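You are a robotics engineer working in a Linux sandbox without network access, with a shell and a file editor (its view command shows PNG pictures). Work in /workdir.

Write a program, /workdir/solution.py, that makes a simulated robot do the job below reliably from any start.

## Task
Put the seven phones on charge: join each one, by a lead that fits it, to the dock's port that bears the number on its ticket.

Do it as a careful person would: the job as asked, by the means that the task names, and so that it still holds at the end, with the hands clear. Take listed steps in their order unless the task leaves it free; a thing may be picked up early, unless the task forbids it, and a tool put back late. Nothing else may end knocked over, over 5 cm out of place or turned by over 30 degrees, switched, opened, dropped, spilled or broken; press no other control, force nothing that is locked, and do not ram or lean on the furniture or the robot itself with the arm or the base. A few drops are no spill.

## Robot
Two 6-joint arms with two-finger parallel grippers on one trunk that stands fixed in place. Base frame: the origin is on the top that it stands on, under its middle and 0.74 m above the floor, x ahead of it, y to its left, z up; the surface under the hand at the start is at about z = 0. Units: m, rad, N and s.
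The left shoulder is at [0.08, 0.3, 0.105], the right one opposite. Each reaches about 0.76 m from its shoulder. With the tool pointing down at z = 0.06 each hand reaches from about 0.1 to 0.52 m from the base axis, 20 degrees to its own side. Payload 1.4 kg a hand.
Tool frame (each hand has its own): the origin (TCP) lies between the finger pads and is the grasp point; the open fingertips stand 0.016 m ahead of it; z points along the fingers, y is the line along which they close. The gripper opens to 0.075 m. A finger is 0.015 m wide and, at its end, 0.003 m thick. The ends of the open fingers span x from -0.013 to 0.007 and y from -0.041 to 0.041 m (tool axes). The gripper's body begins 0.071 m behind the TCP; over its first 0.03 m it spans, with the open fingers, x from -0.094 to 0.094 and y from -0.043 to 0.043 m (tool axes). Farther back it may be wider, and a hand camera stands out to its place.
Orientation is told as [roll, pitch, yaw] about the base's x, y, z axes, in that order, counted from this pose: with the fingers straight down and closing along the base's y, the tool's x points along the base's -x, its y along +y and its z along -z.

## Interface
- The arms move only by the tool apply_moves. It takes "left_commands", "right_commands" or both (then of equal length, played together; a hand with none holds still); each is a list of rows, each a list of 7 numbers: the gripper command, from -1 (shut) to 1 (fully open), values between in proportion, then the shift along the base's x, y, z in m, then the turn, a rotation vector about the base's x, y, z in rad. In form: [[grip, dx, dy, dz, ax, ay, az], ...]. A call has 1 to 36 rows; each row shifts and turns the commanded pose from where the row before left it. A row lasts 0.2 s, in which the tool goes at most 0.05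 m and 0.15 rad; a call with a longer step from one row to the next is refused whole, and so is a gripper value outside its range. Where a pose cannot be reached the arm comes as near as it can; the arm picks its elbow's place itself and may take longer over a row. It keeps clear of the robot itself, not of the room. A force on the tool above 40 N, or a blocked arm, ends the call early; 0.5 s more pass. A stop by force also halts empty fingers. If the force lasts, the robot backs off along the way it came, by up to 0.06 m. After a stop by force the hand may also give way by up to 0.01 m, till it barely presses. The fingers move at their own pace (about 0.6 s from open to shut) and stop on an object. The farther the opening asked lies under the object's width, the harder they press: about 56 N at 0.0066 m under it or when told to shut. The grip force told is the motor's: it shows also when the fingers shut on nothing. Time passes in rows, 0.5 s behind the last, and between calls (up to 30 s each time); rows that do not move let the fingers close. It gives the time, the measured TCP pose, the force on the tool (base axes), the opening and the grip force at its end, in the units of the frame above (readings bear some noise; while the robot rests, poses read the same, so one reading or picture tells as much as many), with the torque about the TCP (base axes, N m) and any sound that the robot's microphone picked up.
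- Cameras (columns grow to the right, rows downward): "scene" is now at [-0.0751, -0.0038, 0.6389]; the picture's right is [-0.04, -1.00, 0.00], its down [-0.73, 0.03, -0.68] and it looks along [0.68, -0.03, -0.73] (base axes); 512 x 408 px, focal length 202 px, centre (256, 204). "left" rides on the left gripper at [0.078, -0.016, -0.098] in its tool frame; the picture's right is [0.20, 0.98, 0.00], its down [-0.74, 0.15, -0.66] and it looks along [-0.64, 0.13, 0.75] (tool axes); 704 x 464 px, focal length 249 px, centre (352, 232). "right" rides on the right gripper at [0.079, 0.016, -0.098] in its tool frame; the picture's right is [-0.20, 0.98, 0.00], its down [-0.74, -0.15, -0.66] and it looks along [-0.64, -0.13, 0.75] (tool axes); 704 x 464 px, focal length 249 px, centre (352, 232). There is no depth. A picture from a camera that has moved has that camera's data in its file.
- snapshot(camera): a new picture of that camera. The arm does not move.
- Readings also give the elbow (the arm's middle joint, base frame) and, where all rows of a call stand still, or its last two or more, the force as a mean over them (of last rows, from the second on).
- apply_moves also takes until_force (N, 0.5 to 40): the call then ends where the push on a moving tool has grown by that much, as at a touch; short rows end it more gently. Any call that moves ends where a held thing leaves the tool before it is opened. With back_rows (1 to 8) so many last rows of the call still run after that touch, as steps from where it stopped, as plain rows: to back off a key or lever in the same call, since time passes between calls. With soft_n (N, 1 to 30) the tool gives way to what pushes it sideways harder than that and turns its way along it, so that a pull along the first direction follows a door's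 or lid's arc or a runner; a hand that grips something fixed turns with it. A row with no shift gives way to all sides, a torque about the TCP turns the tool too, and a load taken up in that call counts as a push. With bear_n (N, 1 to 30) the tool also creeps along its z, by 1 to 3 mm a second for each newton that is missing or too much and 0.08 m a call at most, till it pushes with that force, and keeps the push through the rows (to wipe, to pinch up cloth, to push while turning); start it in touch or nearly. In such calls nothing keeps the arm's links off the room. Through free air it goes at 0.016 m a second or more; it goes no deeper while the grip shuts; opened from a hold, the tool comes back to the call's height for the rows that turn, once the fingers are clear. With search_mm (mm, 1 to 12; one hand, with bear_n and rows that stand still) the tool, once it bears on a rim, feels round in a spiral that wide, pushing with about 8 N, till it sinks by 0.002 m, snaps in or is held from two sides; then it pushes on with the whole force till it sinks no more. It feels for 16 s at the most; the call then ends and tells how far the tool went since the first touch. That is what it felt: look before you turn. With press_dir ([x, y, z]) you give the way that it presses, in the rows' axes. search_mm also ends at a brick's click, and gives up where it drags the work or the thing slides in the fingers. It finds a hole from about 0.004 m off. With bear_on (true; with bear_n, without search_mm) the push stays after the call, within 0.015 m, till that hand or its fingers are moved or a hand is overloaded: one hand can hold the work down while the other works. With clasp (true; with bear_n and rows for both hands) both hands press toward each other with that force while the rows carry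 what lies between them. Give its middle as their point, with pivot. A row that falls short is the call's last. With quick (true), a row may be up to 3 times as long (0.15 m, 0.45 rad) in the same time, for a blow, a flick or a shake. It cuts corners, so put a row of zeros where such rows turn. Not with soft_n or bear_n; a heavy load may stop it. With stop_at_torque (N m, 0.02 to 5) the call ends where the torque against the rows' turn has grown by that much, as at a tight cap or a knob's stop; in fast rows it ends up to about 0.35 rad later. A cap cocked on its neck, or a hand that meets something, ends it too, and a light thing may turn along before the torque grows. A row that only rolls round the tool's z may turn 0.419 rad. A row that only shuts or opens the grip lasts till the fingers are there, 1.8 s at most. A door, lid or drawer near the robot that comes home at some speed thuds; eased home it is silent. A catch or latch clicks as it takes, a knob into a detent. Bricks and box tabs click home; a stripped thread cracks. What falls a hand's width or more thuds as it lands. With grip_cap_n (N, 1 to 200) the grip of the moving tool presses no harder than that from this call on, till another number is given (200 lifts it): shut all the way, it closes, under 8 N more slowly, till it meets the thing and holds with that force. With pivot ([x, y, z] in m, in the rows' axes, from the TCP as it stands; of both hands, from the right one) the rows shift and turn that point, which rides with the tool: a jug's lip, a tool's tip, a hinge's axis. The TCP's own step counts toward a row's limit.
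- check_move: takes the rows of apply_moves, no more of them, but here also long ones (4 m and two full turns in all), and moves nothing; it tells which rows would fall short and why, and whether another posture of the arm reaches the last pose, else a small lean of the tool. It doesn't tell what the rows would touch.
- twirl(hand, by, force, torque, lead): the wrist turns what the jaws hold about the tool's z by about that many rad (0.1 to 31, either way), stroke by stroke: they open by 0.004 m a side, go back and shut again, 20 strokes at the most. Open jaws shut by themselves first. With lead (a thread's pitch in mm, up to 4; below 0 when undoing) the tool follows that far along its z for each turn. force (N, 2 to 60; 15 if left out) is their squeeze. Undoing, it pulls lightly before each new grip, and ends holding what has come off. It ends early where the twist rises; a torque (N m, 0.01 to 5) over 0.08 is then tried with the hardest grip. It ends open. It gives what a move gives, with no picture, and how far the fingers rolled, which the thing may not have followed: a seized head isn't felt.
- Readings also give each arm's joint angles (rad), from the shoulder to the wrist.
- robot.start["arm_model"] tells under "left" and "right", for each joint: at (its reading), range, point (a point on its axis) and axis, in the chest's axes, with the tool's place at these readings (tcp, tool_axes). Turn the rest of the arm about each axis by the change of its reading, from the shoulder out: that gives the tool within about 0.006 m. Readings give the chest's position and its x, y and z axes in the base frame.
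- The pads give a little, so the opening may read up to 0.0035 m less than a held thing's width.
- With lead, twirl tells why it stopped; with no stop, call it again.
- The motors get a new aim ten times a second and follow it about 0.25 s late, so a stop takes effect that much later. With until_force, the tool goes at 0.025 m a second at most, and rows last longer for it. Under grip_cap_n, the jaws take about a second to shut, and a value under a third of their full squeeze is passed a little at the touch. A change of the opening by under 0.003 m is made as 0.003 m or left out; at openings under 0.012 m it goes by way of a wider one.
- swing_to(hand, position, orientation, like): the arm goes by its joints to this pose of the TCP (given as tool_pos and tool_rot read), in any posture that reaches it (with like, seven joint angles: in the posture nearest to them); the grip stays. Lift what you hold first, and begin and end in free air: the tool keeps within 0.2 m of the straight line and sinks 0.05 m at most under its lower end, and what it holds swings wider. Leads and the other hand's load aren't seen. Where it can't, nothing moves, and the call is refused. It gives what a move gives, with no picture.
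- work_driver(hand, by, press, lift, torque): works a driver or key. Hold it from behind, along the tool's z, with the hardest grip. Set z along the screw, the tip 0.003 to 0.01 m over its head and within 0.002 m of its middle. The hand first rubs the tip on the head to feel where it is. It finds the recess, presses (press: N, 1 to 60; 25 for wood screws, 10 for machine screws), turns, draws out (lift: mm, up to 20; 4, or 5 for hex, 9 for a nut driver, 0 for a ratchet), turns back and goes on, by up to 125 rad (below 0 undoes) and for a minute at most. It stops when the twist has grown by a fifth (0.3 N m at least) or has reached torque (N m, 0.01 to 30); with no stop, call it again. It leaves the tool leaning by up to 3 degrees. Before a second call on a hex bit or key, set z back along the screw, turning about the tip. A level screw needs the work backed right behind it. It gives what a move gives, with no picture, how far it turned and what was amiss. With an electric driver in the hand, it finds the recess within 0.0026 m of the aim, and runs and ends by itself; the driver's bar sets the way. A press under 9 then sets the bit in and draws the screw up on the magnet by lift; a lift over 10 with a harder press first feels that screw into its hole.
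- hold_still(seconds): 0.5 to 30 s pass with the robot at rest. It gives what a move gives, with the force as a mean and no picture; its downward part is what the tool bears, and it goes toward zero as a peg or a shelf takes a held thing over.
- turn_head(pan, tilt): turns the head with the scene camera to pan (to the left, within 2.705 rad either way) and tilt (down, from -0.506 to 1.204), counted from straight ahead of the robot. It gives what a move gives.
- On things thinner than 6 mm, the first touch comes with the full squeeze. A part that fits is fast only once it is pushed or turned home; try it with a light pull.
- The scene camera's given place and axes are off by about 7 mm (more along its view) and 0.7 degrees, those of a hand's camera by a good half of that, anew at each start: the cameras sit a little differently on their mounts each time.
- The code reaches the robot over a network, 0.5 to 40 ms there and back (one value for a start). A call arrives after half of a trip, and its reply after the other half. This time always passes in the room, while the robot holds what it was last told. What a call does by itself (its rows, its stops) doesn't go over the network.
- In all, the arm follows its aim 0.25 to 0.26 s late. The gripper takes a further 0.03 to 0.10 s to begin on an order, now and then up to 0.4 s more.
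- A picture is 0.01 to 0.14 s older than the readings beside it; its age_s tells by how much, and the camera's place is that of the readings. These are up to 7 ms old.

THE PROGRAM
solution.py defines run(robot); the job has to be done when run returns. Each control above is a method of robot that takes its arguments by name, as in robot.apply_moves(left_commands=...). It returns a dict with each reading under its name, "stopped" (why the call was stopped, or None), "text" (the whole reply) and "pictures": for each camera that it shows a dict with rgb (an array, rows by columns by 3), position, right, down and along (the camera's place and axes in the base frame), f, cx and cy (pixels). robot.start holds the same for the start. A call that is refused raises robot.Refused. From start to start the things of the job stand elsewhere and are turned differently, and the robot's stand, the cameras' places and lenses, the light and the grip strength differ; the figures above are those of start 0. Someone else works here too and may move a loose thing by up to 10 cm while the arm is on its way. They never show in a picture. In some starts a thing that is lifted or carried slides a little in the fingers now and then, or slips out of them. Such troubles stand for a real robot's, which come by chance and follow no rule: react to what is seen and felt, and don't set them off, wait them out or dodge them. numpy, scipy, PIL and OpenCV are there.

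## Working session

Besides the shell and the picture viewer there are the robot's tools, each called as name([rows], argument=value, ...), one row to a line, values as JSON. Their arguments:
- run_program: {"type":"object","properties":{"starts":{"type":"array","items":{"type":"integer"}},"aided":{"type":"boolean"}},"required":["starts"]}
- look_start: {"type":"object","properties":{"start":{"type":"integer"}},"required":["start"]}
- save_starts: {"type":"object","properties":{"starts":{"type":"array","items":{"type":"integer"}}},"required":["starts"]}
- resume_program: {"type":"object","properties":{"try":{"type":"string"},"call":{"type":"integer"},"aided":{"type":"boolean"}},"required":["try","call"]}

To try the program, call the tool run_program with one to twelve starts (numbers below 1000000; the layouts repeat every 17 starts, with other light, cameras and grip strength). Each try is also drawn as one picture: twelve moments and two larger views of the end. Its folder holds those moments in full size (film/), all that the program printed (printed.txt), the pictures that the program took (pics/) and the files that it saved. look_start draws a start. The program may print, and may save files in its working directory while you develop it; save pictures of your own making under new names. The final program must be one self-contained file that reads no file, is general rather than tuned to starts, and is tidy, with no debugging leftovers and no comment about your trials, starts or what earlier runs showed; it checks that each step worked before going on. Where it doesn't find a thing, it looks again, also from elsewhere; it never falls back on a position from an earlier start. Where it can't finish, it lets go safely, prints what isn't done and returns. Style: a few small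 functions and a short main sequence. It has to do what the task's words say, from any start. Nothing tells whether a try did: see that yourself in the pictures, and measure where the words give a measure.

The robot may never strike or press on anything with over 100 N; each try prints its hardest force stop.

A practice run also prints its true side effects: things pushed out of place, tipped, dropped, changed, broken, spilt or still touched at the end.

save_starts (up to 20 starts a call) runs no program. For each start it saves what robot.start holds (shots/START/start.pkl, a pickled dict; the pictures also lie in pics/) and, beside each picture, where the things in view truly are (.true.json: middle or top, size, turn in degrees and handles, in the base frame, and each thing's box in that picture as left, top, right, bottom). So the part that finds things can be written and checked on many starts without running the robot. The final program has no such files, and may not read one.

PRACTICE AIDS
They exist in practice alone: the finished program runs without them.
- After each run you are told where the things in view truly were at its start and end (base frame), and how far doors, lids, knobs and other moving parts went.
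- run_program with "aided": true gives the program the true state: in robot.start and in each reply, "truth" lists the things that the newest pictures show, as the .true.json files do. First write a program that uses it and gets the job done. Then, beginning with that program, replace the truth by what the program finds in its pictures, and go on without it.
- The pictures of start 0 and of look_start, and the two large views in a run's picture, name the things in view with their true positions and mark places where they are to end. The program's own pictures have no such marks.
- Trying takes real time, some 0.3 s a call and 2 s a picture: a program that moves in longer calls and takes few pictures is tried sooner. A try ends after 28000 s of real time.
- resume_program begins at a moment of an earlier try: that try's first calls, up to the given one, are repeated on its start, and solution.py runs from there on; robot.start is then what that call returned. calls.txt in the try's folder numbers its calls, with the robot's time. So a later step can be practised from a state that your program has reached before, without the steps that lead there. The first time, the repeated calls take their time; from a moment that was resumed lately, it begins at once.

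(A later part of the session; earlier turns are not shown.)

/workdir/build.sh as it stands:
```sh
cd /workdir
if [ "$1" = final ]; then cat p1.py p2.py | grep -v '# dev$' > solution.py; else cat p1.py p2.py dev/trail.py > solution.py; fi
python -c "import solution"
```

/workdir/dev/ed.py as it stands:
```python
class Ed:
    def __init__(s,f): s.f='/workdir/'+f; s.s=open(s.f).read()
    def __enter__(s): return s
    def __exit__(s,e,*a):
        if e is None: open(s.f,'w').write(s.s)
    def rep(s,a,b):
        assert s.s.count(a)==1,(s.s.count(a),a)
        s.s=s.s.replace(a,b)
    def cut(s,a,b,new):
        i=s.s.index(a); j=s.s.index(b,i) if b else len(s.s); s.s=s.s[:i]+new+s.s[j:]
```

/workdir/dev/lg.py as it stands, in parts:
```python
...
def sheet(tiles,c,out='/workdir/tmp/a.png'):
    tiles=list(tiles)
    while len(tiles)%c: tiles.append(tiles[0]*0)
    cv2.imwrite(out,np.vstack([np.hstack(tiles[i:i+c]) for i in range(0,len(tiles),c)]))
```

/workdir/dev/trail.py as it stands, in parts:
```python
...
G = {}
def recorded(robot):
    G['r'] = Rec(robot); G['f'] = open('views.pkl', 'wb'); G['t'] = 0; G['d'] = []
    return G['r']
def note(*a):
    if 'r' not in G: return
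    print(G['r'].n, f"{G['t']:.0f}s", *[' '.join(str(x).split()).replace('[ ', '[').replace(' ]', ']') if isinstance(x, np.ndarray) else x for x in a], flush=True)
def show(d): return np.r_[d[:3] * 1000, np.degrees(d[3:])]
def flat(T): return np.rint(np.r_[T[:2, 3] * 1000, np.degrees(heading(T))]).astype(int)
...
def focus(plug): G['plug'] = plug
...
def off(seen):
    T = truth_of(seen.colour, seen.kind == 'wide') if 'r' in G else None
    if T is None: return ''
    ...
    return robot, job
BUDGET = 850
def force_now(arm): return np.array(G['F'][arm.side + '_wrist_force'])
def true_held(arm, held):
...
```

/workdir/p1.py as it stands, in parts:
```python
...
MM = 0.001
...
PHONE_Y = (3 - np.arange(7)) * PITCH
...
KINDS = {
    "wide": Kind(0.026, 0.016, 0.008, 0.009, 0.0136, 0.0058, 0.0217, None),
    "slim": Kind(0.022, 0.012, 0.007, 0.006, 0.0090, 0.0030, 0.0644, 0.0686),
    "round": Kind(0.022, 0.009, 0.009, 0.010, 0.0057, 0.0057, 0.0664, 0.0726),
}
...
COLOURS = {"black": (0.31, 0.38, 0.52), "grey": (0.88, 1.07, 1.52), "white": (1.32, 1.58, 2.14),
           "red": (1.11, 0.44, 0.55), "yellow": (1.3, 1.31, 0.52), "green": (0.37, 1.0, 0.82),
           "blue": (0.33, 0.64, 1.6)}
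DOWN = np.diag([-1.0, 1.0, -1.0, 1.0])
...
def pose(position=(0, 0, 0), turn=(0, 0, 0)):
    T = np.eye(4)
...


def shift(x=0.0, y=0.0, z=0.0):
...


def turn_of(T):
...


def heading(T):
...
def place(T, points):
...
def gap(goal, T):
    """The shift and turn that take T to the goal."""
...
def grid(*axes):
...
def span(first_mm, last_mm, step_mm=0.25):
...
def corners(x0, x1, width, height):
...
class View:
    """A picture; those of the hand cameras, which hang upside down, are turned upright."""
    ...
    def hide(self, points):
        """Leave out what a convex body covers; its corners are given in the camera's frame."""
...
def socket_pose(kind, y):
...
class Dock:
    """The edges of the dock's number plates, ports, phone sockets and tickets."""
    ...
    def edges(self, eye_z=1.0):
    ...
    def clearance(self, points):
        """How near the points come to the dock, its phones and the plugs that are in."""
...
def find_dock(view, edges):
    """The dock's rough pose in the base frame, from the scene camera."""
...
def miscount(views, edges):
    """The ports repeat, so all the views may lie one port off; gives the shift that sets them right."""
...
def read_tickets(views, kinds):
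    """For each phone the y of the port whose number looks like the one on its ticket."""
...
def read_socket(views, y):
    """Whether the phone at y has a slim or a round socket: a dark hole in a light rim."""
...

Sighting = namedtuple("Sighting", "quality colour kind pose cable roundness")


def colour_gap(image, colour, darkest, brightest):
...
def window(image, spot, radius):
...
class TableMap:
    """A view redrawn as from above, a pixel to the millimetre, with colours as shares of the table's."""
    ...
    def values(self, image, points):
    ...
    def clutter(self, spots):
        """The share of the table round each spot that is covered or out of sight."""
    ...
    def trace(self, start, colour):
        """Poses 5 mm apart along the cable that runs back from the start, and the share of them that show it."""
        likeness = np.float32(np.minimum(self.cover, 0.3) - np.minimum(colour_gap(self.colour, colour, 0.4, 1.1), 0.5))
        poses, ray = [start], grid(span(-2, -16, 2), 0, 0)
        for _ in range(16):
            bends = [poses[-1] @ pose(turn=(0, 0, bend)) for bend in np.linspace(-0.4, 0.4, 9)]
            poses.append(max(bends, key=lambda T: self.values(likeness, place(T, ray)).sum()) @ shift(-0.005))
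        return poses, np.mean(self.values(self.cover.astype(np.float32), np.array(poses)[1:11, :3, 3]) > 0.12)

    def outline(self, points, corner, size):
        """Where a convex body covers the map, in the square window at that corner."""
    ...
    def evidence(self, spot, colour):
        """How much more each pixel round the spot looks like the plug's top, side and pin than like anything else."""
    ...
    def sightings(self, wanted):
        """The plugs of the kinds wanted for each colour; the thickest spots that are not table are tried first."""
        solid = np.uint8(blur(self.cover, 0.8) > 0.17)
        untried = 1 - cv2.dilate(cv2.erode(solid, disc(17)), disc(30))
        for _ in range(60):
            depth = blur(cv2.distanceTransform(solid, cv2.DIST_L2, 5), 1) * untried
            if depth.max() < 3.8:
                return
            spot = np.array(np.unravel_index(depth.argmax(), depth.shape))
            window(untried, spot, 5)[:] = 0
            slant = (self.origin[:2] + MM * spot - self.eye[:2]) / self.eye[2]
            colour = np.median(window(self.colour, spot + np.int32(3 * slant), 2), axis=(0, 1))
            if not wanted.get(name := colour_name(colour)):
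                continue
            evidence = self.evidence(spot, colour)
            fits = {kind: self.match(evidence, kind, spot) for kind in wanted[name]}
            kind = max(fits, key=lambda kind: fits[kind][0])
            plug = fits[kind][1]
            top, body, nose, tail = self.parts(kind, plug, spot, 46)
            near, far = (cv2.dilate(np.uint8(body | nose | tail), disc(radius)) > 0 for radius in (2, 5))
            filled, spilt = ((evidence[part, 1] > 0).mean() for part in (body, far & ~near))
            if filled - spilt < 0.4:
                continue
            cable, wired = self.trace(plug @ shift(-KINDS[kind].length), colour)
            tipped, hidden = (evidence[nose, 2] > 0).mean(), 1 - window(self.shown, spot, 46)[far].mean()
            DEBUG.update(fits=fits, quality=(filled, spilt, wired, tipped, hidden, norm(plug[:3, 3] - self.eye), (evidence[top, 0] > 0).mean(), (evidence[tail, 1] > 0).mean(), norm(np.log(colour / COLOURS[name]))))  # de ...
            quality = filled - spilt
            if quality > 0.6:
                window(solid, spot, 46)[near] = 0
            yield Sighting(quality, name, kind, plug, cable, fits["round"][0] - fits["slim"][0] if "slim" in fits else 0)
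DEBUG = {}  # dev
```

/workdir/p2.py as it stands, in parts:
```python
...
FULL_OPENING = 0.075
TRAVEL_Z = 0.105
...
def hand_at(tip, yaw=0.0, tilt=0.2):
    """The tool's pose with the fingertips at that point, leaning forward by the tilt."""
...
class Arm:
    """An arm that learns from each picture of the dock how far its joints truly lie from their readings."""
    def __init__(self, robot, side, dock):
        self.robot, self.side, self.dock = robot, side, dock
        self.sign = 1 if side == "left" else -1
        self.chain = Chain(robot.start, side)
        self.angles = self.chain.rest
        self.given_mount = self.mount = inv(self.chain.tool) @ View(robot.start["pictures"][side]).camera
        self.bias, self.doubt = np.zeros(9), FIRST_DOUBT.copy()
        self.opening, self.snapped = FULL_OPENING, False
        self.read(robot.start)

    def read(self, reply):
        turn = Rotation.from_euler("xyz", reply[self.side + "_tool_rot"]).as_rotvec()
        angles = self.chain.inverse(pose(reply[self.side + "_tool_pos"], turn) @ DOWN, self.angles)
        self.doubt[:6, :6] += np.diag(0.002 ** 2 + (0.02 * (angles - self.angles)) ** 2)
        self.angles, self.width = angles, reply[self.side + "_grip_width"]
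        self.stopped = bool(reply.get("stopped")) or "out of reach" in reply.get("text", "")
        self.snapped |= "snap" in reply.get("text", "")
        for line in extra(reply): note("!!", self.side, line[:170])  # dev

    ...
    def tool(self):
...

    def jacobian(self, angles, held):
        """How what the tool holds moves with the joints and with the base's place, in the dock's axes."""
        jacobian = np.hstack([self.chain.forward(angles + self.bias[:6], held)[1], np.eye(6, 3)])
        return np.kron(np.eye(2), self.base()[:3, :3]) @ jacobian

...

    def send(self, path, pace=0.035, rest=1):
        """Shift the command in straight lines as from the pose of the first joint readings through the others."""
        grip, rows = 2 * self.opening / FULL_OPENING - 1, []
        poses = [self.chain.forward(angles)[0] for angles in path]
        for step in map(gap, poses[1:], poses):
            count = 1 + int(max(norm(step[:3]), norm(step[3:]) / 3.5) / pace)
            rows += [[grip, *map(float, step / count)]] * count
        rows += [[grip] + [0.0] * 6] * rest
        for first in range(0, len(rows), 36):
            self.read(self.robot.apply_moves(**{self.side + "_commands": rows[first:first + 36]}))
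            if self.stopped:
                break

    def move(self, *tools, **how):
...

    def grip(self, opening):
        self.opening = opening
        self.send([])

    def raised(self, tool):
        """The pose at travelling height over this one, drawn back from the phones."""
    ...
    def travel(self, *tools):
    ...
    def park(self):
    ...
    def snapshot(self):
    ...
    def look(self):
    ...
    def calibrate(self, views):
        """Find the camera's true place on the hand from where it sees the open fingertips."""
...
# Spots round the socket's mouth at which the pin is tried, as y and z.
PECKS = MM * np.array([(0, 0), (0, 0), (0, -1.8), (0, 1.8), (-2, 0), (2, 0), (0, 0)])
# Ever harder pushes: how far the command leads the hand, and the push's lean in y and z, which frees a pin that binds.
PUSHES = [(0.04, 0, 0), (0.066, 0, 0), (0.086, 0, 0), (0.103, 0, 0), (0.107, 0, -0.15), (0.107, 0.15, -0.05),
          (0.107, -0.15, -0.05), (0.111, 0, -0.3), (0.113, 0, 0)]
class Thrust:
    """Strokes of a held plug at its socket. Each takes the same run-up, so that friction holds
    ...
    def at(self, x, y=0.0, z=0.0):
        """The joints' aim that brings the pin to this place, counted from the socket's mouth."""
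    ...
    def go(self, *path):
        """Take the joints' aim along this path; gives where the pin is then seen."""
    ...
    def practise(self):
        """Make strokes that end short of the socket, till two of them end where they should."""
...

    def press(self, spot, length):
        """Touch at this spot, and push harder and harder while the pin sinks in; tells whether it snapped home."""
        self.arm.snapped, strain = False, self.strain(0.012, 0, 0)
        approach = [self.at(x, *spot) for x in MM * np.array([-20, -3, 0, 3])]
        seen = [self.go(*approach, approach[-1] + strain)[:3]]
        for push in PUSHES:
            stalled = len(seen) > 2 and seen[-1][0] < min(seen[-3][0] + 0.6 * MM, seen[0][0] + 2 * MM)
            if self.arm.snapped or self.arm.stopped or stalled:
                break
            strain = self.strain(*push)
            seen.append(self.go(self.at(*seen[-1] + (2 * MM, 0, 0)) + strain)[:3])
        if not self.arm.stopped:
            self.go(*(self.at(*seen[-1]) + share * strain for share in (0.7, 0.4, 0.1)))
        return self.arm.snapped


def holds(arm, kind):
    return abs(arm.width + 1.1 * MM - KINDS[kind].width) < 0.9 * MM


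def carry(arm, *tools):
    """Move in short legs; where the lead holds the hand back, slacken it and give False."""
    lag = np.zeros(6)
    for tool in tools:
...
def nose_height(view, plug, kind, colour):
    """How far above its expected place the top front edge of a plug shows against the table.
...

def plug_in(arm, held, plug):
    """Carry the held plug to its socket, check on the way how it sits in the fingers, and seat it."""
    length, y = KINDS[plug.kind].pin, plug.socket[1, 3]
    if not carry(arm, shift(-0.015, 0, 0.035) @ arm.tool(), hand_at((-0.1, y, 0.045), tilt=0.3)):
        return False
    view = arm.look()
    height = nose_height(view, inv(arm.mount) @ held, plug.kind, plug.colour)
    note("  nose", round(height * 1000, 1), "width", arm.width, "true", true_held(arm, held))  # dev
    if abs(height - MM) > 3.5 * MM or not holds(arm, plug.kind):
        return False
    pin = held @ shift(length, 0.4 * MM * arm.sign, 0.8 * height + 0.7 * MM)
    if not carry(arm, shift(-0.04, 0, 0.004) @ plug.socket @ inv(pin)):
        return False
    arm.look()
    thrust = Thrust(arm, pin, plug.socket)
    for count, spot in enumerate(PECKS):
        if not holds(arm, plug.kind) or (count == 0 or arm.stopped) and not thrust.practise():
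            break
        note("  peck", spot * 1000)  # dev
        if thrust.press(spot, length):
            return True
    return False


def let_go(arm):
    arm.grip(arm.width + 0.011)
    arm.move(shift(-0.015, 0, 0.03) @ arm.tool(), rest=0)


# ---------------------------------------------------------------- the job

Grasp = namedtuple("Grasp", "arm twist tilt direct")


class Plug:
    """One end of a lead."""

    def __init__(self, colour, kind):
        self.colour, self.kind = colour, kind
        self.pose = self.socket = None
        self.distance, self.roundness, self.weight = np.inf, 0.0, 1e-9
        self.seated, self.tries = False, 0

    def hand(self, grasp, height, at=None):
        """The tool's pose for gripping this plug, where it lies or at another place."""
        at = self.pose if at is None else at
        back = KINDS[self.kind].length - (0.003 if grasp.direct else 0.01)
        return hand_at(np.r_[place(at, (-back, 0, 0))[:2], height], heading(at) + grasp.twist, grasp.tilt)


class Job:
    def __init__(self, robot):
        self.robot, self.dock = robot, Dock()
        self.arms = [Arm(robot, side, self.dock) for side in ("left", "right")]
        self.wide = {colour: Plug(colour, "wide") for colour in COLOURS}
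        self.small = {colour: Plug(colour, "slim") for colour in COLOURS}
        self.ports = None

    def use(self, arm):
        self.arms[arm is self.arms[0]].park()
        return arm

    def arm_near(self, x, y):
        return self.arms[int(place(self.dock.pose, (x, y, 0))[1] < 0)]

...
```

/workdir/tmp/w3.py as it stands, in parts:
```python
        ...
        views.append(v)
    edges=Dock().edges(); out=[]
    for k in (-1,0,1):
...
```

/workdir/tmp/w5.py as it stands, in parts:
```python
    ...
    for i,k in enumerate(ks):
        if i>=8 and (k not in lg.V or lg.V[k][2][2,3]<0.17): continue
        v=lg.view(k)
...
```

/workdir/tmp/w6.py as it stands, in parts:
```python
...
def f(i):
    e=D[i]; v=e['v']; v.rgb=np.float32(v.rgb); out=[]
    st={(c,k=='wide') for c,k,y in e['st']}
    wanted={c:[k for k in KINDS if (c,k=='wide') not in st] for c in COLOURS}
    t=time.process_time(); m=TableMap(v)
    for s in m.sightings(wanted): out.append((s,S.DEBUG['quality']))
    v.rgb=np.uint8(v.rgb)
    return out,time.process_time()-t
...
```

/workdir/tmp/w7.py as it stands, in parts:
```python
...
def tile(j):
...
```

View /workdir/tmp/a.png

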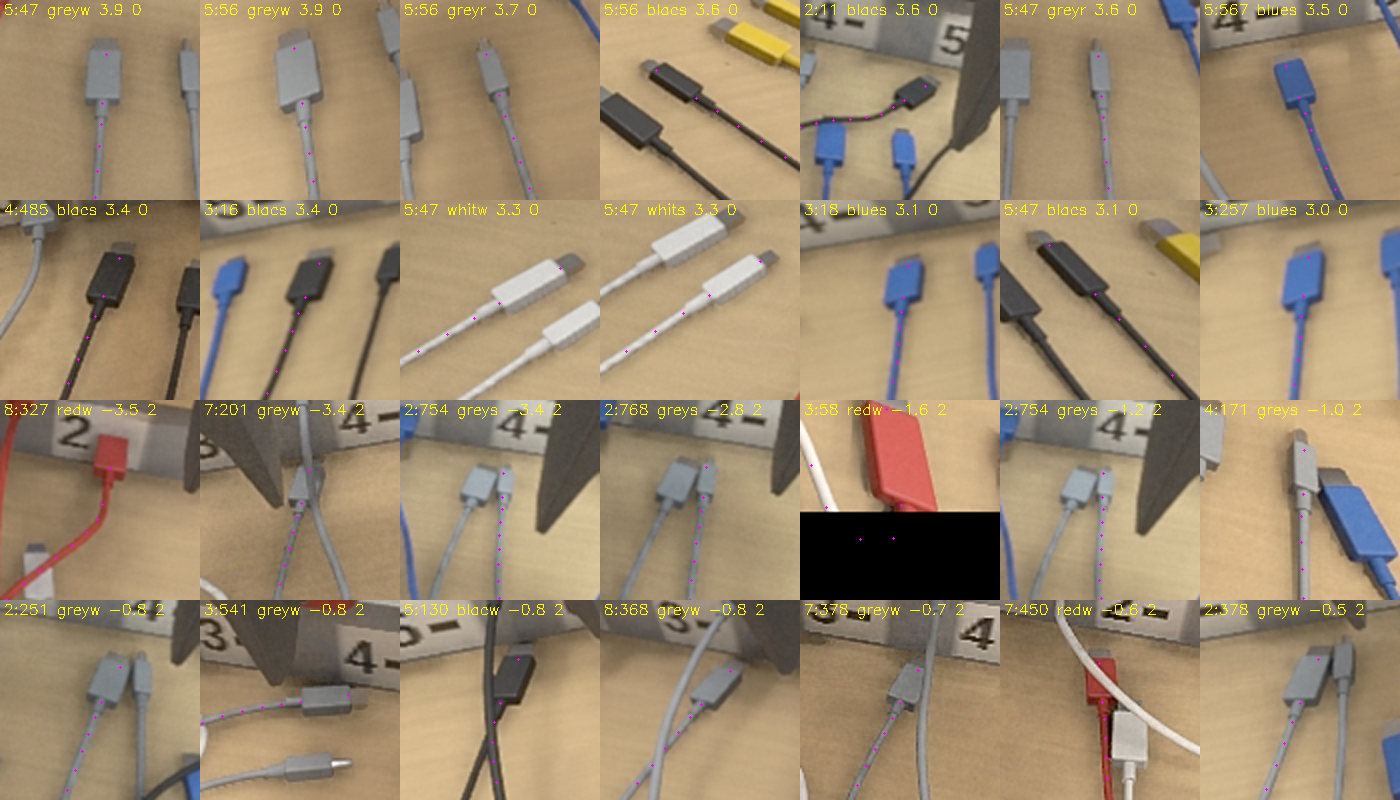

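```bash
cd /workdir && sed -i 's/to \\\[(\.\*?)\\\](?:/to \\[([^\\]]*)\\](?:/; s/if i>=8 and (k not in lg.V/if i>=8 and (k<first-1 or k not in lg.V/; s/^    last=\[\]/    last=[]; first=int(re.search(r"(\\d+) \\d+s == ",text).group(1))/' tmp/w5.py && python tmp/w5.py tmp/over.pkl 018 | tail -1 && sed -i "s/out.append((s,S.DEBUG\['quality'\]))/out.append((s._replace(roundness={k:v[0] for k,v in S.DEBUG['fits'].items()}),S.DEBUG['quality']))/" tmp/w6.py && OMP_NUM_THREADS=1 python tmp/w6.py tmp/over.pkl && cat >> tmp/w7.py <<'EOF'
W={True:[],False:[]}
for e,(out,t) in zip(D,R):
    for sg,q in out:
        if len(sg.roundness)==3 and q[1]<.3 and q[4]<.05:
            for (c,w),T in e['T'].items():
                if c==sg.colour and norm((T@shift(-.012)-sg.pose@shift(-.012))[:2,3])<.007: W[w].append((sg.roundness['wide']-max(sg.roundness['slim'],sg.roundness['round']),q[5]))
for w in W:
    a=np.array(W[w]); print(w,len(a),np.percentile(a[:,0],[0,1,5,50,95,99,100]),np.percentile(a[a[:,1]<.3,0],[0,1,5,50,95,99,100]))
bad=[j for j in np.argsort(-s) if Y[j]<2]
sheet([tile(j) for j in bad[:14]+bad[14:14+21*5:5]],7)
EOF
python tmp/w7.py
```

```text
runs/018_start8 279
1.6041136501756266 8.494957367000001
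[1080   51 1063]
filled spilt wired tipped hidden dist top tail colgap
0 5 [0.51 0.02 0.1  0.   0.   0.29 0.46 0.05 0.03]
0 25 [0.87 0.21 0.5  0.   0.   0.34 0.92 0.86 0.11]
0 50 [0.96 0.45 0.9  0.11 0.   0.37 0.99 1.   0.24]
0 75 [1.   0.52 1.   0.35 0.02 0.38 1.   1.   0.37]
0 95 [1.   0.58 1.   0.91 0.19 0.41 1.   1.   0.5 ]
1 5 [0.49 0.01 0.3  0.   0.   0.26 0.48 0.   0.03]
1 25 [0.54 0.02 1.   0.   0.   0.28 0.62 0.7  0.07]
1 50 [0.6  0.04 1.   0.   0.16 0.31 0.76 0.85 0.15]
1 75 [0.77 0.08 1.   0.31 0.21 0.38 0.88 0.94 0.26]
1 95 [0.91 0.14 1.   0.67 0.34 0.43 0.96 0.97 0.48]
2 5 [0.78 0.01 0.51 0.18 0.   0.24 0.89 0.69 0.02]
2 25 [0.9  0.02 1.   0.46 0.   0.27 0.97 0.83 0.04]
2 50 [0.94 0.03 1.   0.61 0.   0.3  0.98 0.88 0.07]
2 75 [0.96 0.04 1.   0.77 0.   0.34 0.99 0.94 0.12]
2 95 [0.98 0.14 1.   0.91 0.12 0.39 1.   1.   0.22]
[  3.93 -16.24   1.2    2.22  -5.93  -7.57   2.3    1.61  -7.99  -2.68]
-2 [116, 28, 1055]
0 [57, 15, 1031]
2 [27, 0, 885]
3 [17, 0, 669]
True 395 [-122.45  -66.86  -23.56   74.99  143.44  180.23  188.17] [-69.71 -29.65  -6.78  87.35 146.24 179.32 187.39]
False 377 [-324.98 -307.97 -283.86 -230.28 -142.87  -91.78  -15.78] [-324.98 -300.16 -276.18 -219.17 -133.49 -113.77  -60.51]
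```

View /workdir/tmp/a.png

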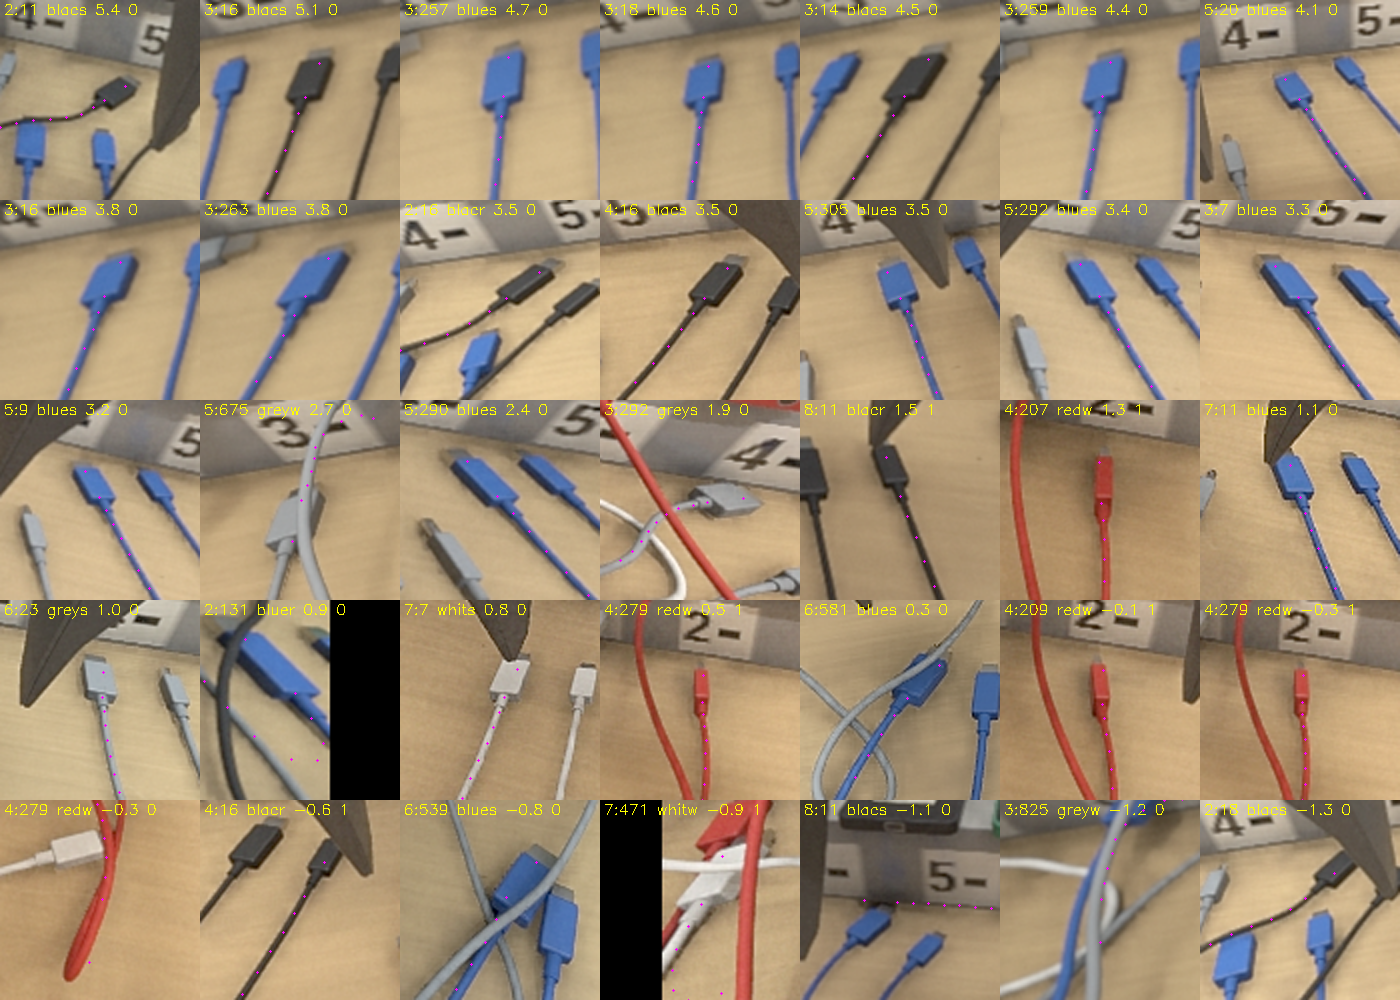

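```bash
cd /workdir && PYTHONPATH=dev python - <<'EOF'
from ed import Ed
with Ed('p1.py') as e:
    e.rep('''along the cable that runs back from the start, and the share of them that show it."""''','''along the cable that runs back from the start."""''')
    e.rep('''        return poses, np.mean(self.values(self.cover.astype(np.float32), np.array(poses)[1:11, :3, 3]) > 0.12)''','''        return poses''')
    e.rep("kind = max(fits, key=lambda kind: fits[kind][0])",'kind = max(fits, key=lambda kind: fits[kind][0] + 75 * (kind == "wide"))')
    e.cut('            filled, spilt = (','DEBUG = {}','''            filled, wired, spilt = ((evidence[part, 1] > 0).mean() for part in (body, tail, far & ~near))
            tipped, hidden = (evidence[nose, 2] > 0).sum() / (nose.sum() + 1), 1 - window(self.shown, spot, 46)[far].mean()
            remote = norm(plug[:3, 3] - self.eye) + norm(np.log(colour / COLOURS[name]))
            quality = 0.32 + filled + 0.35 * tipped + 0.25 * wired - 2.5 * spilt - hidden - 1.2 * remote
            DEBUG.update(fits=fits, quality=(filled, spilt, wired, tipped, hidden, remote))  # dev
            if quality > LIKELY:
                window(solid, spot, 46)[near] = 0
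            if quality > POSSIBLE:
                yield Sighting(quality, name, kind, plug, self.trace(plug @ shift(-KINDS[kind].length), colour),
                               fits["round"][0] - fits["slim"][0] if kind != "wide" else 0)
''')
    e.rep('''"quality colour kind pose cable roundness")
''','''"quality colour kind pose cable roundness")
POSSIBLE, LIKELY, SURE = 0.35, 0.65, 0.95
''')
with Ed('p2.py') as e:
    e.rep("self.opening, self.snapped = FULL_OPENING, False","self.opening, self.heard = FULL_OPENING, set()")
    e.rep('''self.snapped |= "snap" in reply.get("text", "")''','''self.heard |= {sound for sound in ("snap", "pop") if sound in reply.get("text", "")}''')
    e.rep("def send(self, path, pace=0.035, rest=1):","def send(self, path, pace=0.035, rest=1, **options):")
    e.rep('''rows[first:first + 36]}))''','''rows[first:first + 36]}, **options))''')
    e.rep('''    def grip(self, opening):
        self.opening = opening
        self.send([])
''','''    def grip(self, opening, force=200):
        self.opening = opening
        self.send([], grip_cap_n=force)
''')
    e.rep("PECKS = MM * np.array([(0, 0), (0, 0), (0, -1.8), (0, 1.8), (-2, 0), (2, 0), (0, 0)])",
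          "PECKS = MM * np.array([(0, 0), (0.8, 0.8), (-0.8, 1.4), (0, -1.5), (2, 0), (-2, 0), (0, 2.8)])")
    e.cut('    def press(self, spot, length):','def holds(','''    def press(self, spot, length):
        """Touch at this spot, and push harder and harder while the pin sinks in.
        The plug is home if it snapped, or if it sank all the way and then stays under a light pull."""
        self.arm.heard.discard("snap")
        strain = self.strain(0.012, 0, 0)
        approach = [self.at(x, *spot) for x in MM * np.array([-20, -3, 0, 2])]
        seen = [self.go(*approach, approach[-1] + strain)[:3]]
        for push in PUSHES:
            stalled = len(seen) > 2 and seen[-1][0] < min(seen[-3][0] + 0.6 * MM, seen[0][0] + 2 * MM)
            if "snap" in self.arm.heard or self.arm.stopped or stalled:
                break
            strain = self.strain(*push)
            seen.append(self.go(self.at(*seen[-1] + (2 * MM, 0, 0)) + strain)[:3])
        if not self.arm.stopped:
            self.go(*(self.at(*seen[-1]) + share * strain for share in (0.7, 0.4, 0.1)))
        if "snap" in self.arm.heard:
            return True
        sunk = seen[-1][0] > length + max(-2 * MM, seen[0][0] - 2.5 * MM)
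        if sunk: note("  sunk without snap")  # dev
        return sunk and self.go(self.at(*seen[-1] - (0.02, 0, 0)))[0] > seen[-1][0] - 3 * MM


''')
    e.cut('def plug_in(','def let_go(','''def pin_in_hand(arm, held, plug):
    """Where the held plug's pin is in the tool's frame, or None if the plug has slipped far.
    A cable behind it can mislead the eye, so an odd height is measured again over other ground."""
    heights = []
    for x, z in ((-0.1, 0.045), (-0.12, 0.045), (-0.11, 0.028)):
        if not carry(arm, hand_at((x, plug.socket[1, 3], z), tilt=0.3)) or not holds(arm, plug.kind):
            return None
        heights.append(nose_height(arm.look(), inv(arm.mount) @ held, plug.kind, plug.colour))
        note("  nose", round(heights[-1] * 1000, 1), "width", arm.width, "true", true_held(arm, held))  # dev
        if abs(heights[-1] - 0.6 * MM) < MM:
            break
    height = min(heights, key=abs)
    return held @ shift(KINDS[plug.kind].pin, 0.2 * MM * arm.sign, 0.8 * height + 0.3 * MM) if abs(height) < 4 * MM else None


def plug_in(arm, held, plug):
    """Carry the held plug over the hanging leads to its socket and seat it."""
    over = [hand_at((-0.1, y, 0.085), tilt=0.3) for y in (plug.pose[1, 3], plug.socket[1, 3])]
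    if not carry(arm, shift(-0.015, 0, 0.03) @ arm.tool(), *over[:2 * (norm(gap(*over)) > 0.025)]):
        return False
    pin = pin_in_hand(arm, held, plug)
    if pin is None or not carry(arm, shift(-0.04, 0, 0.004) @ plug.socket @ inv(pin)):
        return False
    arm.look()
    thrust = Thrust(arm, pin, plug.socket)
    for count, spot in enumerate(PECKS * (arm.sign, 1)):
        if not holds(arm, plug.kind) or (count % 3 == 0 or arm.stopped) and not thrust.practise():
            break
        note("  peck", spot * 1000)  # dev
        if thrust.press(spot, KINDS[plug.kind].pin):
            return True
    return False


''')
    e.cut('def let_go(',None,'''def let_go(arm):
    arm.grip(max(arm.width + 0.011, 0.016))
    clear = shift(-0.015, 0, 0.03) @ arm.tool()
    arm.move(clear, arm.raised(clear), rest=0)


# ---------------------------------------------------------------- the job

# A hold is taken so far behind the plug's front: on its body, or beyond that on its cable.
Grasp = namedtuple("Grasp", "arm spot yaw tilt back on_body")


def hand_for(grasp, height):
    return hand_at((*grasp.spot[:2, 3], height), heading(grasp.spot) + grasp.yaw, grasp.tilt)


class Plug:
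    """One end of a lead."""

    def __init__(self, colour, kind):
        self.colour, self.kind = colour, kind
        self.pose = self.cable = self.socket = None
        self.quality, self.roundness, self.weight = LIKELY, 0.0, 1e-9
        self.seated, self.tries = False, 0

    def weigh_shape(self, roundness, weight):
        self.roundness += weight * roundness
        self.weight += weight


class Job:
    def __init__(self, robot):
        self.robot, self.dock = robot, Dock()
        self.arms = [Arm(robot, side, self.dock) for side in ("left", "right")]
        self.wide = {colour: Plug(colour, "wide") for colour in COLOURS}
        self.small = {colour: Plug(colour, "slim") for colour in COLOURS}
        self.plugs = [*self.small.values(), *self.wide.values()]
        self.ports = self.map = None

    def loose(self):
        return [plug for plug in self.plugs if not plug.seated]

    def use(self, arm):
        self.arms[arm is self.arms[0]].park()
        return arm

    def arm_near(self, y):
        return self.arms[int(y + self.dock.pose[1, 3] < 0)]

    def take_in(self, view):
        """Note where the view shows loose plugs better than they were known."""
        for y, kind in self.dock.filled.items():
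            view.hide(place(inv(view.camera) @ socket_pose(kind, y), corners(-KINDS[kind].length, 0, *KINDS[kind][1:3])))
        wanted = {colour: ["wide"] * (not self.wide[colour].seated) + ["slim", "round"] * (not self.small[colour].seated)
                  for colour in COLOURS}
        self.map = TableMap(view)
        for seen in self.map.sightings(wanted):
            plug = (self.wide if seen.kind == "wide" else self.small)[seen.colour]
            note("    saw", seen.colour, seen.kind, flat(seen.pose), round(seen.roundness), round(seen.quality, 2), off(seen))  # dev
            if seen.quality > SURE:
                plug.weigh_shape(seen.roundness, (1 + abs(place(inv(seen.pose), self.map.eye)[1]) / 0.02) ** -2)
            if seen.quality > plug.quality:
                plug.quality, plug.pose, plug.cable = seen.quality, seen.pose, seen.cable

    def overlook(self, x, y):
        arm = self.use(self.arm_near(y))
        arm.opening = FULL_OPENING
        arm.travel(hand_at((np.clip(x, -0.23, -0.11), np.clip(y, -0.42, 0.42), TRAVEL_Z)))
        return arm.look()

    def sweep(self, x):
        """Views all along the dock, from which the cameras also learn their places on the hands."""
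        views = []
        for arm in self.arms:
            shots, arm.opening = [], FULL_OPENING
            for y in np.linspace(0.29 * arm.sign, 0.03 * arm.sign - self.dock.pose[1, 3], 4):
                self.use(arm).travel(hand_at((x, y, TRAVEL_Z)))
                shots.append(arm.snapshot())
            if arm.mount is arm.given_mount:
                arm.calibrate(shots)
            views += map(arm.locate, shots[::-1])
        return views

    def survey(self):
        """Find the dock, read its sockets and tickets and find the leads; looks again from elsewhere if need be."""
        for x in (-0.17, -0.13, -0.21):
            for arm in self.arms:
                arm.park()
            scene = View(self.robot.snapshot(camera="scene")["pictures"]["scene"], 1)
            self.dock.pose = find_dock(scene, self.dock.edges())
            views = self.sweep(x)
            correction = miscount(views, self.dock.edges())
            self.dock.pose = self.dock.pose @ inv(correction)
            note("dock", flat(self.dock.pose), correction[1, 3])  # dev
            for view in views:
                view.camera = correction @ view.camera
            kinds = [read_socket(views, y) for y in PHONE_Y]
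            self.ports = read_tickets(views, kinds) if all(kinds) else None
            note(kinds, self.ports)  # dev
            if self.ports is not None:
                self.dock.kinds = kinds
                for view in views:
                    self.take_in(view)
                return True
        return False

    def assign(self):
        """Give each phone a lead that fits it and lies near; leads that are plugged in stay."""
        cost = np.zeros((len(COLOURS), len(PHONE_Y)))
        for row, wide, small in zip(cost, self.wide.values(), self.small.values()):
            row -= small.roundness / small.weight * (np.array(self.dock.kinds) == "round")
            for plug, ys in ((wide, self.ports), (small, PHONE_Y)):
                if plug.seated:
                    row += 1e6 * abs(ys - plug.socket[1, 3])
                elif plug.pose is not None:
                    row += (PHONE_Y - plug.cable[-1][1, 3]) ** 2
        for colour, phone in zip(COLOURS, linear_sum_assignment(cost)[1]):
            self.small[colour].kind = self.dock.kinds[phone]
            self.small[colour].socket = socket_pose(self.dock.kinds[phone], PHONE_Y[phone])
            self.wide[colour].socket = socket_pose("wide", self.ports[phone])

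    def find(self, plug):
        """Look for the plug from several sides of where it last lay, and failing that all over the table."""
        for other in self.loose():
            other.quality = LIKELY
        for sweep_x in (-0.14, -0.22):
            if plug.pose is not None:
                plug.quality = POSSIBLE
                for offset in np.roll([(-0.04, 0), (-0.04, 0.05), (-0.04, -0.05), (-0.09, 0.015)], -(plug.tries // 3), 0):
                    self.take_in(self.overlook(*plug.pose[:2, 3] + offset))
                    if plug.quality > SURE and abs(plug.pose[1, 3] - self.map.eye[1]) < 0.13:
                        break
                if plug.quality > (LIKELY if sweep_x > -0.2 else POSSIBLE):
                    return True
            note("  sweep for", plug.colour, plug.kind, plug.quality)  # dev
            for view in self.sweep(sweep_x):
                self.take_in(view)
        return False

    def choose_grasp(self, plug):
        """A hold on the body, by which the plug can go into its socket, or else on the cable, to draw it into the open."""
        first = self.arm_near((plug.pose + plug.socket)[1, 3] / 2)
        arms, length = sorted(self.arms, key=lambda arm: arm is not first), KINDS[plug.kind].length
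        grasps = [Grasp(arm, plug.pose @ shift(0.003 - length), 0, 0.72, length - 0.003, True)
                  for arm in arms if plug.quality > LIKELY and not plug.awkward]
        grasps += [Grasp(arm, plug.cable[step], yaw, 0.3, length + 0.005 * step, False)
                   for yaw in (0, np.pi) for step in (4, 6, 8, 11, 14)[plug.tries // 3 % 3:] for arm in arms]
        for grasp in grasps:
            hand = hand_for(grasp, 0)
            needed = [hand, grasp.arm.raised(hand)] + [plug.socket @ inv(plug.pose) @ hand] * grasp.on_body
            if self.dock.clearance(grasp.arm.outline(hand, 0.025)) > 0.003 and all(map(grasp.arm.reaches, needed)):
                return grasp
        return None

    def pick(self, plug, grasp):
        """Come down with the fingers shut, so that no hanging lead gets between them, then open them and grip.
        A cable is held so lightly that it slips before it pulls a plug out."""
        arm = self.use(grasp.arm)
        arm.opening = 0
        arm.travel(shift(z=0.06) @ hand_for(grasp, 0.04), hand_for(grasp, 0.04))
        arm.look()
        arm.move(hand_for(grasp, 0.016), pace=0.01)
        arm.grip(0.012 + (KINDS[plug.kind].width if grasp.on_body else 0.006))
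        arm.look()
        arm.move(hand_for(grasp, 0.011), hand_for(grasp, 0.001 if grasp.on_body else -0.001), pace=0.003, rest=0)
        arm.grip(0, 200 if grasp.on_body else 2)
        arm.look()
        held = inv(arm.tool() @ DOWN) @ shift(z=KINDS[plug.kind].height / 2 - plug.pose[2, 3]) @ plug.pose
        note("  held", show(gap(held, np.eye(4))), "width", arm.width, "tip z", arm.tip()[2].round(4))  # dev
        return DOWN @ pose(held[:3, 3] * (1, 0, 1), turn_of(held) * (0, 1, 0))

    def in_the_way(self, plug):
        """The loose plugs that this one's lead would cover once it is in."""
        return [other for other in self.loose() if other is not plug and other.pose is not None
                and (other.kind == "wide") == (plug.kind == "wide") and abs(other.pose - plug.socket)[1, 3] < 0.032]

    def free_spots(self, plug, y):
        """Places near y for the plug to lie: bare, between the hanging leads and, if it must wait, off the other ports."""
        spots = grid(span(-80, -125, 15), y + span(-90, 90, 6)).reshape(-1, 2)
        lanes = [other.socket[1, 3] for other in self.plugs
                 if other.seated or other.kind == plug.kind == "wide" and other is not plug and self.in_the_way(plug)]
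        costs = 0.3 * np.exp(-((spots[:, 1:] - lanes) / 0.025) ** 2).sum(1) + 2.5 * norm(spots - (-0.08, y), axis=1)
        return spots[np.argsort(costs + self.map.clutter(spots - (0.01, 0)) + (abs(spots[:, 1]) > 0.37))]

    def lay_down(self, plug, grasp):
        """Put what the hand holds on a free spot, pointing at the dock if it can; a plug on its edge is tipped over."""
        arm = grasp.arm
        arm.move(shift(min(0, -0.06 - arm.tip()[0]), 0, 0.002) @ arm.tool(), pace=0.02, rest=0)
        yaws = np.array([1.4, 1.1, 0.8]) * -np.sign(heading(plug.pose)) if grasp.yaw else [0]
        on_edge = abs(arm.width + 1.1 * MM - KINDS[plug.kind].height) < 0.7 * MM and plug.kind != "round"
        lean = pose(turn=(0.65 * on_edge * (-1) ** (plug.tries // 3), 0, 0))
        hands = (shift(x - grasp.back, y, 0.004) @ lean @ hand_at((0, 0, 0), yaw, grasp.tilt - 0.2 * on_edge)
                 for x, y in self.free_spots(plug, arm.tip()[1]) for yaw in yaws)
        hand = next(filter(arm.reaches, hands), hand_for(grasp, 0.004))
        note("  lay", flat(hand @ shift(z=0.016) @ DOWN), "edge" * int(on_edge))  # dev
        carry(arm, shift(z=0.012) @ arm.tool(), shift(z=0.014) @ hand)
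        arm.move(shift(z=hand[2, 3] - arm.tool()[2, 3]) @ arm.tool(), pace=0.004)

    def connect(self, plug):
        """One try at getting the plug into its socket, or at least to a better place."""
        plug.tries += 1
        focus(plug)  # dev
        found = self.find(plug)
        self.assign()
        grasp = found and self.choose_grasp(plug)
        note("==", plug.colour, plug.kind, "try", plug.tries, *([flat(plug.pose), "to", flat(plug.socket), "q%.2f" % plug.quality] if found else []), grasp and (grasp.arm.side, round(grasp.yaw), round(grasp.back * 1000), grasp.on_body))  # dev
        if not grasp:
            return
        arm, held = grasp.arm, self.pick(plug, grasp)
        if grasp.on_body and plug.kind != "wide" and (holds(arm, "round") or holds(arm, "slim")):
            plug.weigh_shape(100 if holds(arm, "round") else -100, 3)
            self.assign()
        plug.awkward = grasp.on_body and arm.width < 0.005
        waits = plug.kind == "wide" and plug.tries == 1 and self.in_the_way(plug)
        if grasp.on_body and holds(arm, plug.kind) and arm.tip()[2] < 0.0055 and not waits and plug_in(arm, held, plug):
            plug.seated = True
            self.dock.filled[plug.socket[1, 3]] = plug.kind
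            note("SEATED", plug.colour, plug.kind)  # dev
        elif arm.width > (0.005 if grasp.on_body else 0.001):
            self.lay_down(plug, grasp)
        let_go(arm)

    def next_plug(self):
        """The phones' ends first, and those that cover no other plug; one that keeps failing waits for the rest."""
        return min((plug for plug in self.loose() if plug.tries < 12), default=None, key=lambda plug: (
            plug.tries // 4, plug.kind == "wide", plug.pose is None, len(self.in_the_way(plug)),
            plug.tries if self.in_the_way(plug) else -plug.tries, plug.socket[1, 3]))


def run(robot):
    robot = recorded(robot)  # dev
    job = Job(robot)
    if job.survey():
        job.assign()
        while plug := job.next_plug():
            job.connect(plug)
            if G["t"] > BUDGET: break  # dev
    for y in (0.264, 0.088, -0.088, -0.264): job.overlook(-0.13, y)  # dev
    for arm in job.arms:
        arm.park()
    for plug in job.loose():
        print(f"Not done: the {plug.kind} plug of the {plug.colour} lead is not in.")
    note("END", 14 - len(job.loose()), "\\n" * 3000)  # dev
''')
    e.rep("self.seated, self.tries = False, 0","self.seated, self.awkward, self.tries = False, False, 0")
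    e.rep('''    def jacobian(self, angles, held):''','''    def tip(self):
        return place(self.tool(), (0, 0, 0.016))

    def jacobian(self, angles, held):''')
with Ed('dev/trail.py') as e: e.rep('BUDGET = 850','BUDGET = 1300')
EOF
bash build.sh
cat > dev/x4.py <<'EOF'

def run(robot):
    robot = recorded(robot)
    job = Job(robot); job.survey(); job.assign()
    for plug in (job.small['green'], job.wide['green']):
        while not plug.seated and plug.tries < 3: job.connect(plug)
    # how much pull a seated plug takes through a lightly held cable
    plug = job.small['green']; arm = job.arms[1]; y = plug.socket[1, 3]
    job.overlook(-0.12, y)
    for cap in (2, 4, 8, 16):
        arm.opening = 0.03
        arm.travel(hand_at((-0.05, y, 0.085), 0, 0.5)); arm.look()
        arm.move(hand_at((-0.05, y, 0.052), 0, 0.5), pace=0.01)
        arm.grip(0, cap); w = arm.width
        goal = shift(-0.06, 0, -0.02) @ arm.tool()
        arm.move(goal, pace=0.01); arm.look()
        note('cap', cap, w, arm.width, G['F']['right_grip_force'], show(gap(goal, arm.tool())), arm.heard, force_now(arm))
        let_go(arm)
        if 'pop' in arm.heard: break
    job.overlook(-0.12, y)
    note('END 0', '\n' * 3000)
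EOF
cat > tmp/w8.py <<'EOF'
exec(open('tmp/w3.py').read().split("    edges=Dock()")[0]+"    t=time.time(); print(s,miscount(views,Dock().edges())[1,3],time.time()-t)")
EOF
python tmp/w8.py; cat p1.py p2.py dev/trail.py dev/x4.py > solution.py
```

```text
1 -0.088 0.032129764556884766
2 0.0 0.028853893280029297
3 0.0 0.029592275619506836
4 0.0 0.027699708938598633
5 0.0 0.026731014251708984
6 0.0 0.027439355850219727
7 0.0 0.02730870246887207
8 0.0 0.02762126922607422
```

run_program(starts=[5,8,2], aided=true)

```text
start 5: the program ran to its end; ended at 156 s after 116 calls; force stops 1, the hardest at 40 N; side effects: none; picture: runs/019_start5/film.png
truly, at the start (base frame, m): white dock lead middle [0.237, 0.263, 0.002]; white wide plug middle [0.341, 0.241, 0.004], turned -113.0 degrees; white slim plug middle [0.326, 0.204, 0.004], turned -113.0 degrees; red dock lead middle [0.303, 0.123, 0.002]; red wide plug middle [0.404, 0.154, 0.004], turned -84.0 degrees; red slim plug middle [0.409, 0.115, 0.004], turned -84.0 degrees; grey dock lead middle [0.263, 0.008, 0.002]; grey wide plug middle [0.361, 0.049, 0.004], turned -78.0 degrees; blue dock lead middle [0.33, -0.077, 0.002]; blue wide plug middle [0.423, -0.026, 0.004], turned -72.0 degrees; blue slim plug middle [0.435, -0.064, 0.004], turned -73.0 degrees; black dock lead middle [0.272, -0.201, 0.002]; black wide plug middle [0.362, -0.145, 0.004], turned -69.0 degrees; black slim plug middle [0.377, -0.182, 0.004], turned -69.0 degrees; yellow dock lead middle [0.302, -0.295, 0.003]; yellow wide plug middle [0.392, -0.241, 0.004], turned -67.0 degrees
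truly, at the end (base frame, m): white dock lead middle [0.237, 0.263, 0.002]; white wide plug middle [0.341, 0.241, 0.004], turned -113.0 degrees; white slim plug middle [0.326, 0.204, 0.004], turned -113.0 degrees; red dock lead middle [0.303, 0.123, 0.002]; red wide plug middle [0.404, 0.154, 0.004], turned -84.0 degrees; red slim plug middle [0.409, 0.115, 0.004], turned -84.0 degrees; grey dock lead middle [0.263, 0.008, 0.002]; grey wide plug middle [0.361, 0.049, 0.004], turned -78.0 degrees; grey round plug middle [0.371, 0.01, 0.005], turned -79.0 degrees; blue dock lead middle [0.33, -0.077, 0.002]; blue wide plug middle [0.423, -0.026, 0.004], turned -72.0 degrees; blue slim plug middle [0.435, -0.064, 0.004], turned -73.0 degrees; black dock lead middle [0.272, -0.201, 0.002]; black wide plug middle [0.362, -0.145, 0.004], turned -69.0 degrees; black slim plug middle [0.377, -0.182, 0.004], turned -69.0 degrees; yellow dock lead middle [0.302, -0.294, 0.002]

start 8: the program ran to its end; ended at 197 s after 146 calls; force stops 0; side effects: none; picture: runs/019_start8/film.png
truly, at the start (base frame, m): white dock lead middle [0.279, 0.327, 0.002]; white wide plug middle [0.374, 0.374, 0.004], turned -75.0 degrees; white slim plug middle [0.385, 0.335, 0.004], turned -75.0 degrees; red dock lead middle [0.265, 0.25, 0.002]; red wide plug middle [0.362, 0.292, 0.004], turned -78.0 degrees; red slim plug middle [0.371, 0.253, 0.004], turned -78.0 degrees; grey dock lead middle [0.255, 0.147, 0.002]; grey wide plug middle [0.353, 0.187, 0.004], turned -79.0 degrees; grey round plug middle [0.363, 0.148, 0.005], turned -79.0 degrees; blue dock lead middle [0.323, 0.103, 0.002]; blue wide plug middle [0.431, 0.105, 0.004], turned -114.0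 degrees; blue slim plug middle [0.416, 0.068, 0.004], turned -114.0 degrees; black dock lead middle [0.265, -0.029, 0.002]; black wide plug middle [0.362, 0.013, 0.004], turned -78.0 degrees; yellow dock lead middle [0.3, -0.142, 0.002]; yellow wide plug middle [0.396, -0.098, 0.004], turned -76.0 degrees
truly, at the end (base frame, m): white dock lead middle [0.279, 0.327, 0.002]; white wide plug middle [0.374, 0.374, 0.004], turned -75.0 degrees; white slim plug middle [0.385, 0.335, 0.004], turned -75.0 degrees; red dock lead middle [0.265, 0.25, 0.002]; red wide plug middle [0.362, 0.292, 0.004], turned -78.0 degrees; red slim plug middle [0.371, 0.253, 0.004], turned -78.0 degrees; grey dock lead middle [0.255, 0.147, 0.002]; grey wide plug middle [0.353, 0.187, 0.004], turned -79.0 degrees; grey round plug middle [0.363, 0.148, 0.005], turned -79.0 degrees; blue dock lead middle [0.323, 0.103, 0.002]; blue wide plug middle [0.431, 0.105, 0.004], turned -114.0 degrees; blue slim plug middle [0.416, 0.068, 0.004], turned -114.0 degrees; black dock lead middle [0.263, -0.02, 0.002]; black wide plug middle [0.362, 0.013, 0.004], turned -79.0 degrees; black slim plug middle [0.37, -0.026, 0.004], turned -82.0 degrees; yellow dock lead middle [0.253, -0.089, 0.002]

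start 2: the program ran to its end; ended at 231 s after 191 calls; force stops 0; side effects: none; picture: runs/019_start2/film.png
truly, at the start (base frame, m): white dock lead middle [0.251, 0.224, 0.003]; white wide plug middle [0.334, 0.286, 0.004], turned -64.0 degrees; white slim plug middle [0.355, 0.252, 0.004], turned -68.0 degrees; red dock lead middle [0.244, 0.172, 0.003]; red wide plug middle [0.349, 0.177, 0.004], turned -96.0 degrees; red slim plug middle [0.346, 0.138, 0.004], turned -99.0 degrees; grey dock lead middle [0.318, 0.073, 0.002]; grey wide plug middle [0.421, 0.096, 0.004], turned -89.0 degrees; grey round plug middle [0.424, 0.056, 0.005], turned -89.0 degrees; blue dock lead middle [0.265, -0.01, 0.002]; blue wide plug middle [0.364, 0.027, 0.004], turned -80.0 degrees; black dock lead middle [0.328, 0.023, 0.007]; black wide plug middle [0.423, -0.017, 0.004], turned -123.0 degrees; black slim plug middle [0.402, -0.051, 0.004], turned -123.0 degrees; yellow dock lead middle [0.28, -0.131, 0.002]; yellow wide plug middle [0.377, -0.173, 0.004], turned -124.0 degrees
truly, at the end (base frame, m): white dock lead middle [0.251, 0.224, 0.003]; white wide plug middle [0.334, 0.286, 0.004], turned -64.0 degrees; white slim plug middle [0.355, 0.252, 0.004], turned -68.0 degrees; red dock lead middle [0.244, 0.172, 0.003]; red wide plug middle [0.349, 0.177, 0.004], turned -96.0 degrees; red slim plug middle [0.346, 0.138, 0.004], turned -99.0 degrees; grey dock lead middle [0.318, 0.073, 0.002]; grey wide plug middle [0.421, 0.096, 0.004], turned -89.0 degrees; grey round plug middle [0.424, 0.056, 0.005], turned -89.0 degrees; blue dock lead middle [0.265, -0.01, 0.002]; blue wide plug middle [0.364, 0.027, 0.004], turned -80.0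 degrees; blue slim plug middle [0.372, -0.012, 0.004], turned -81.0 degrees; black dock lead middle [0.328, 0.023, 0.007]; black wide plug middle [0.423, -0.017, 0.004], turned -123.0 degrees; black slim plug middle [0.402, -0.051, 0.004], turned -123.0 degrees; yellow dock lead middle [0.28, -0.131, 0.002]
```

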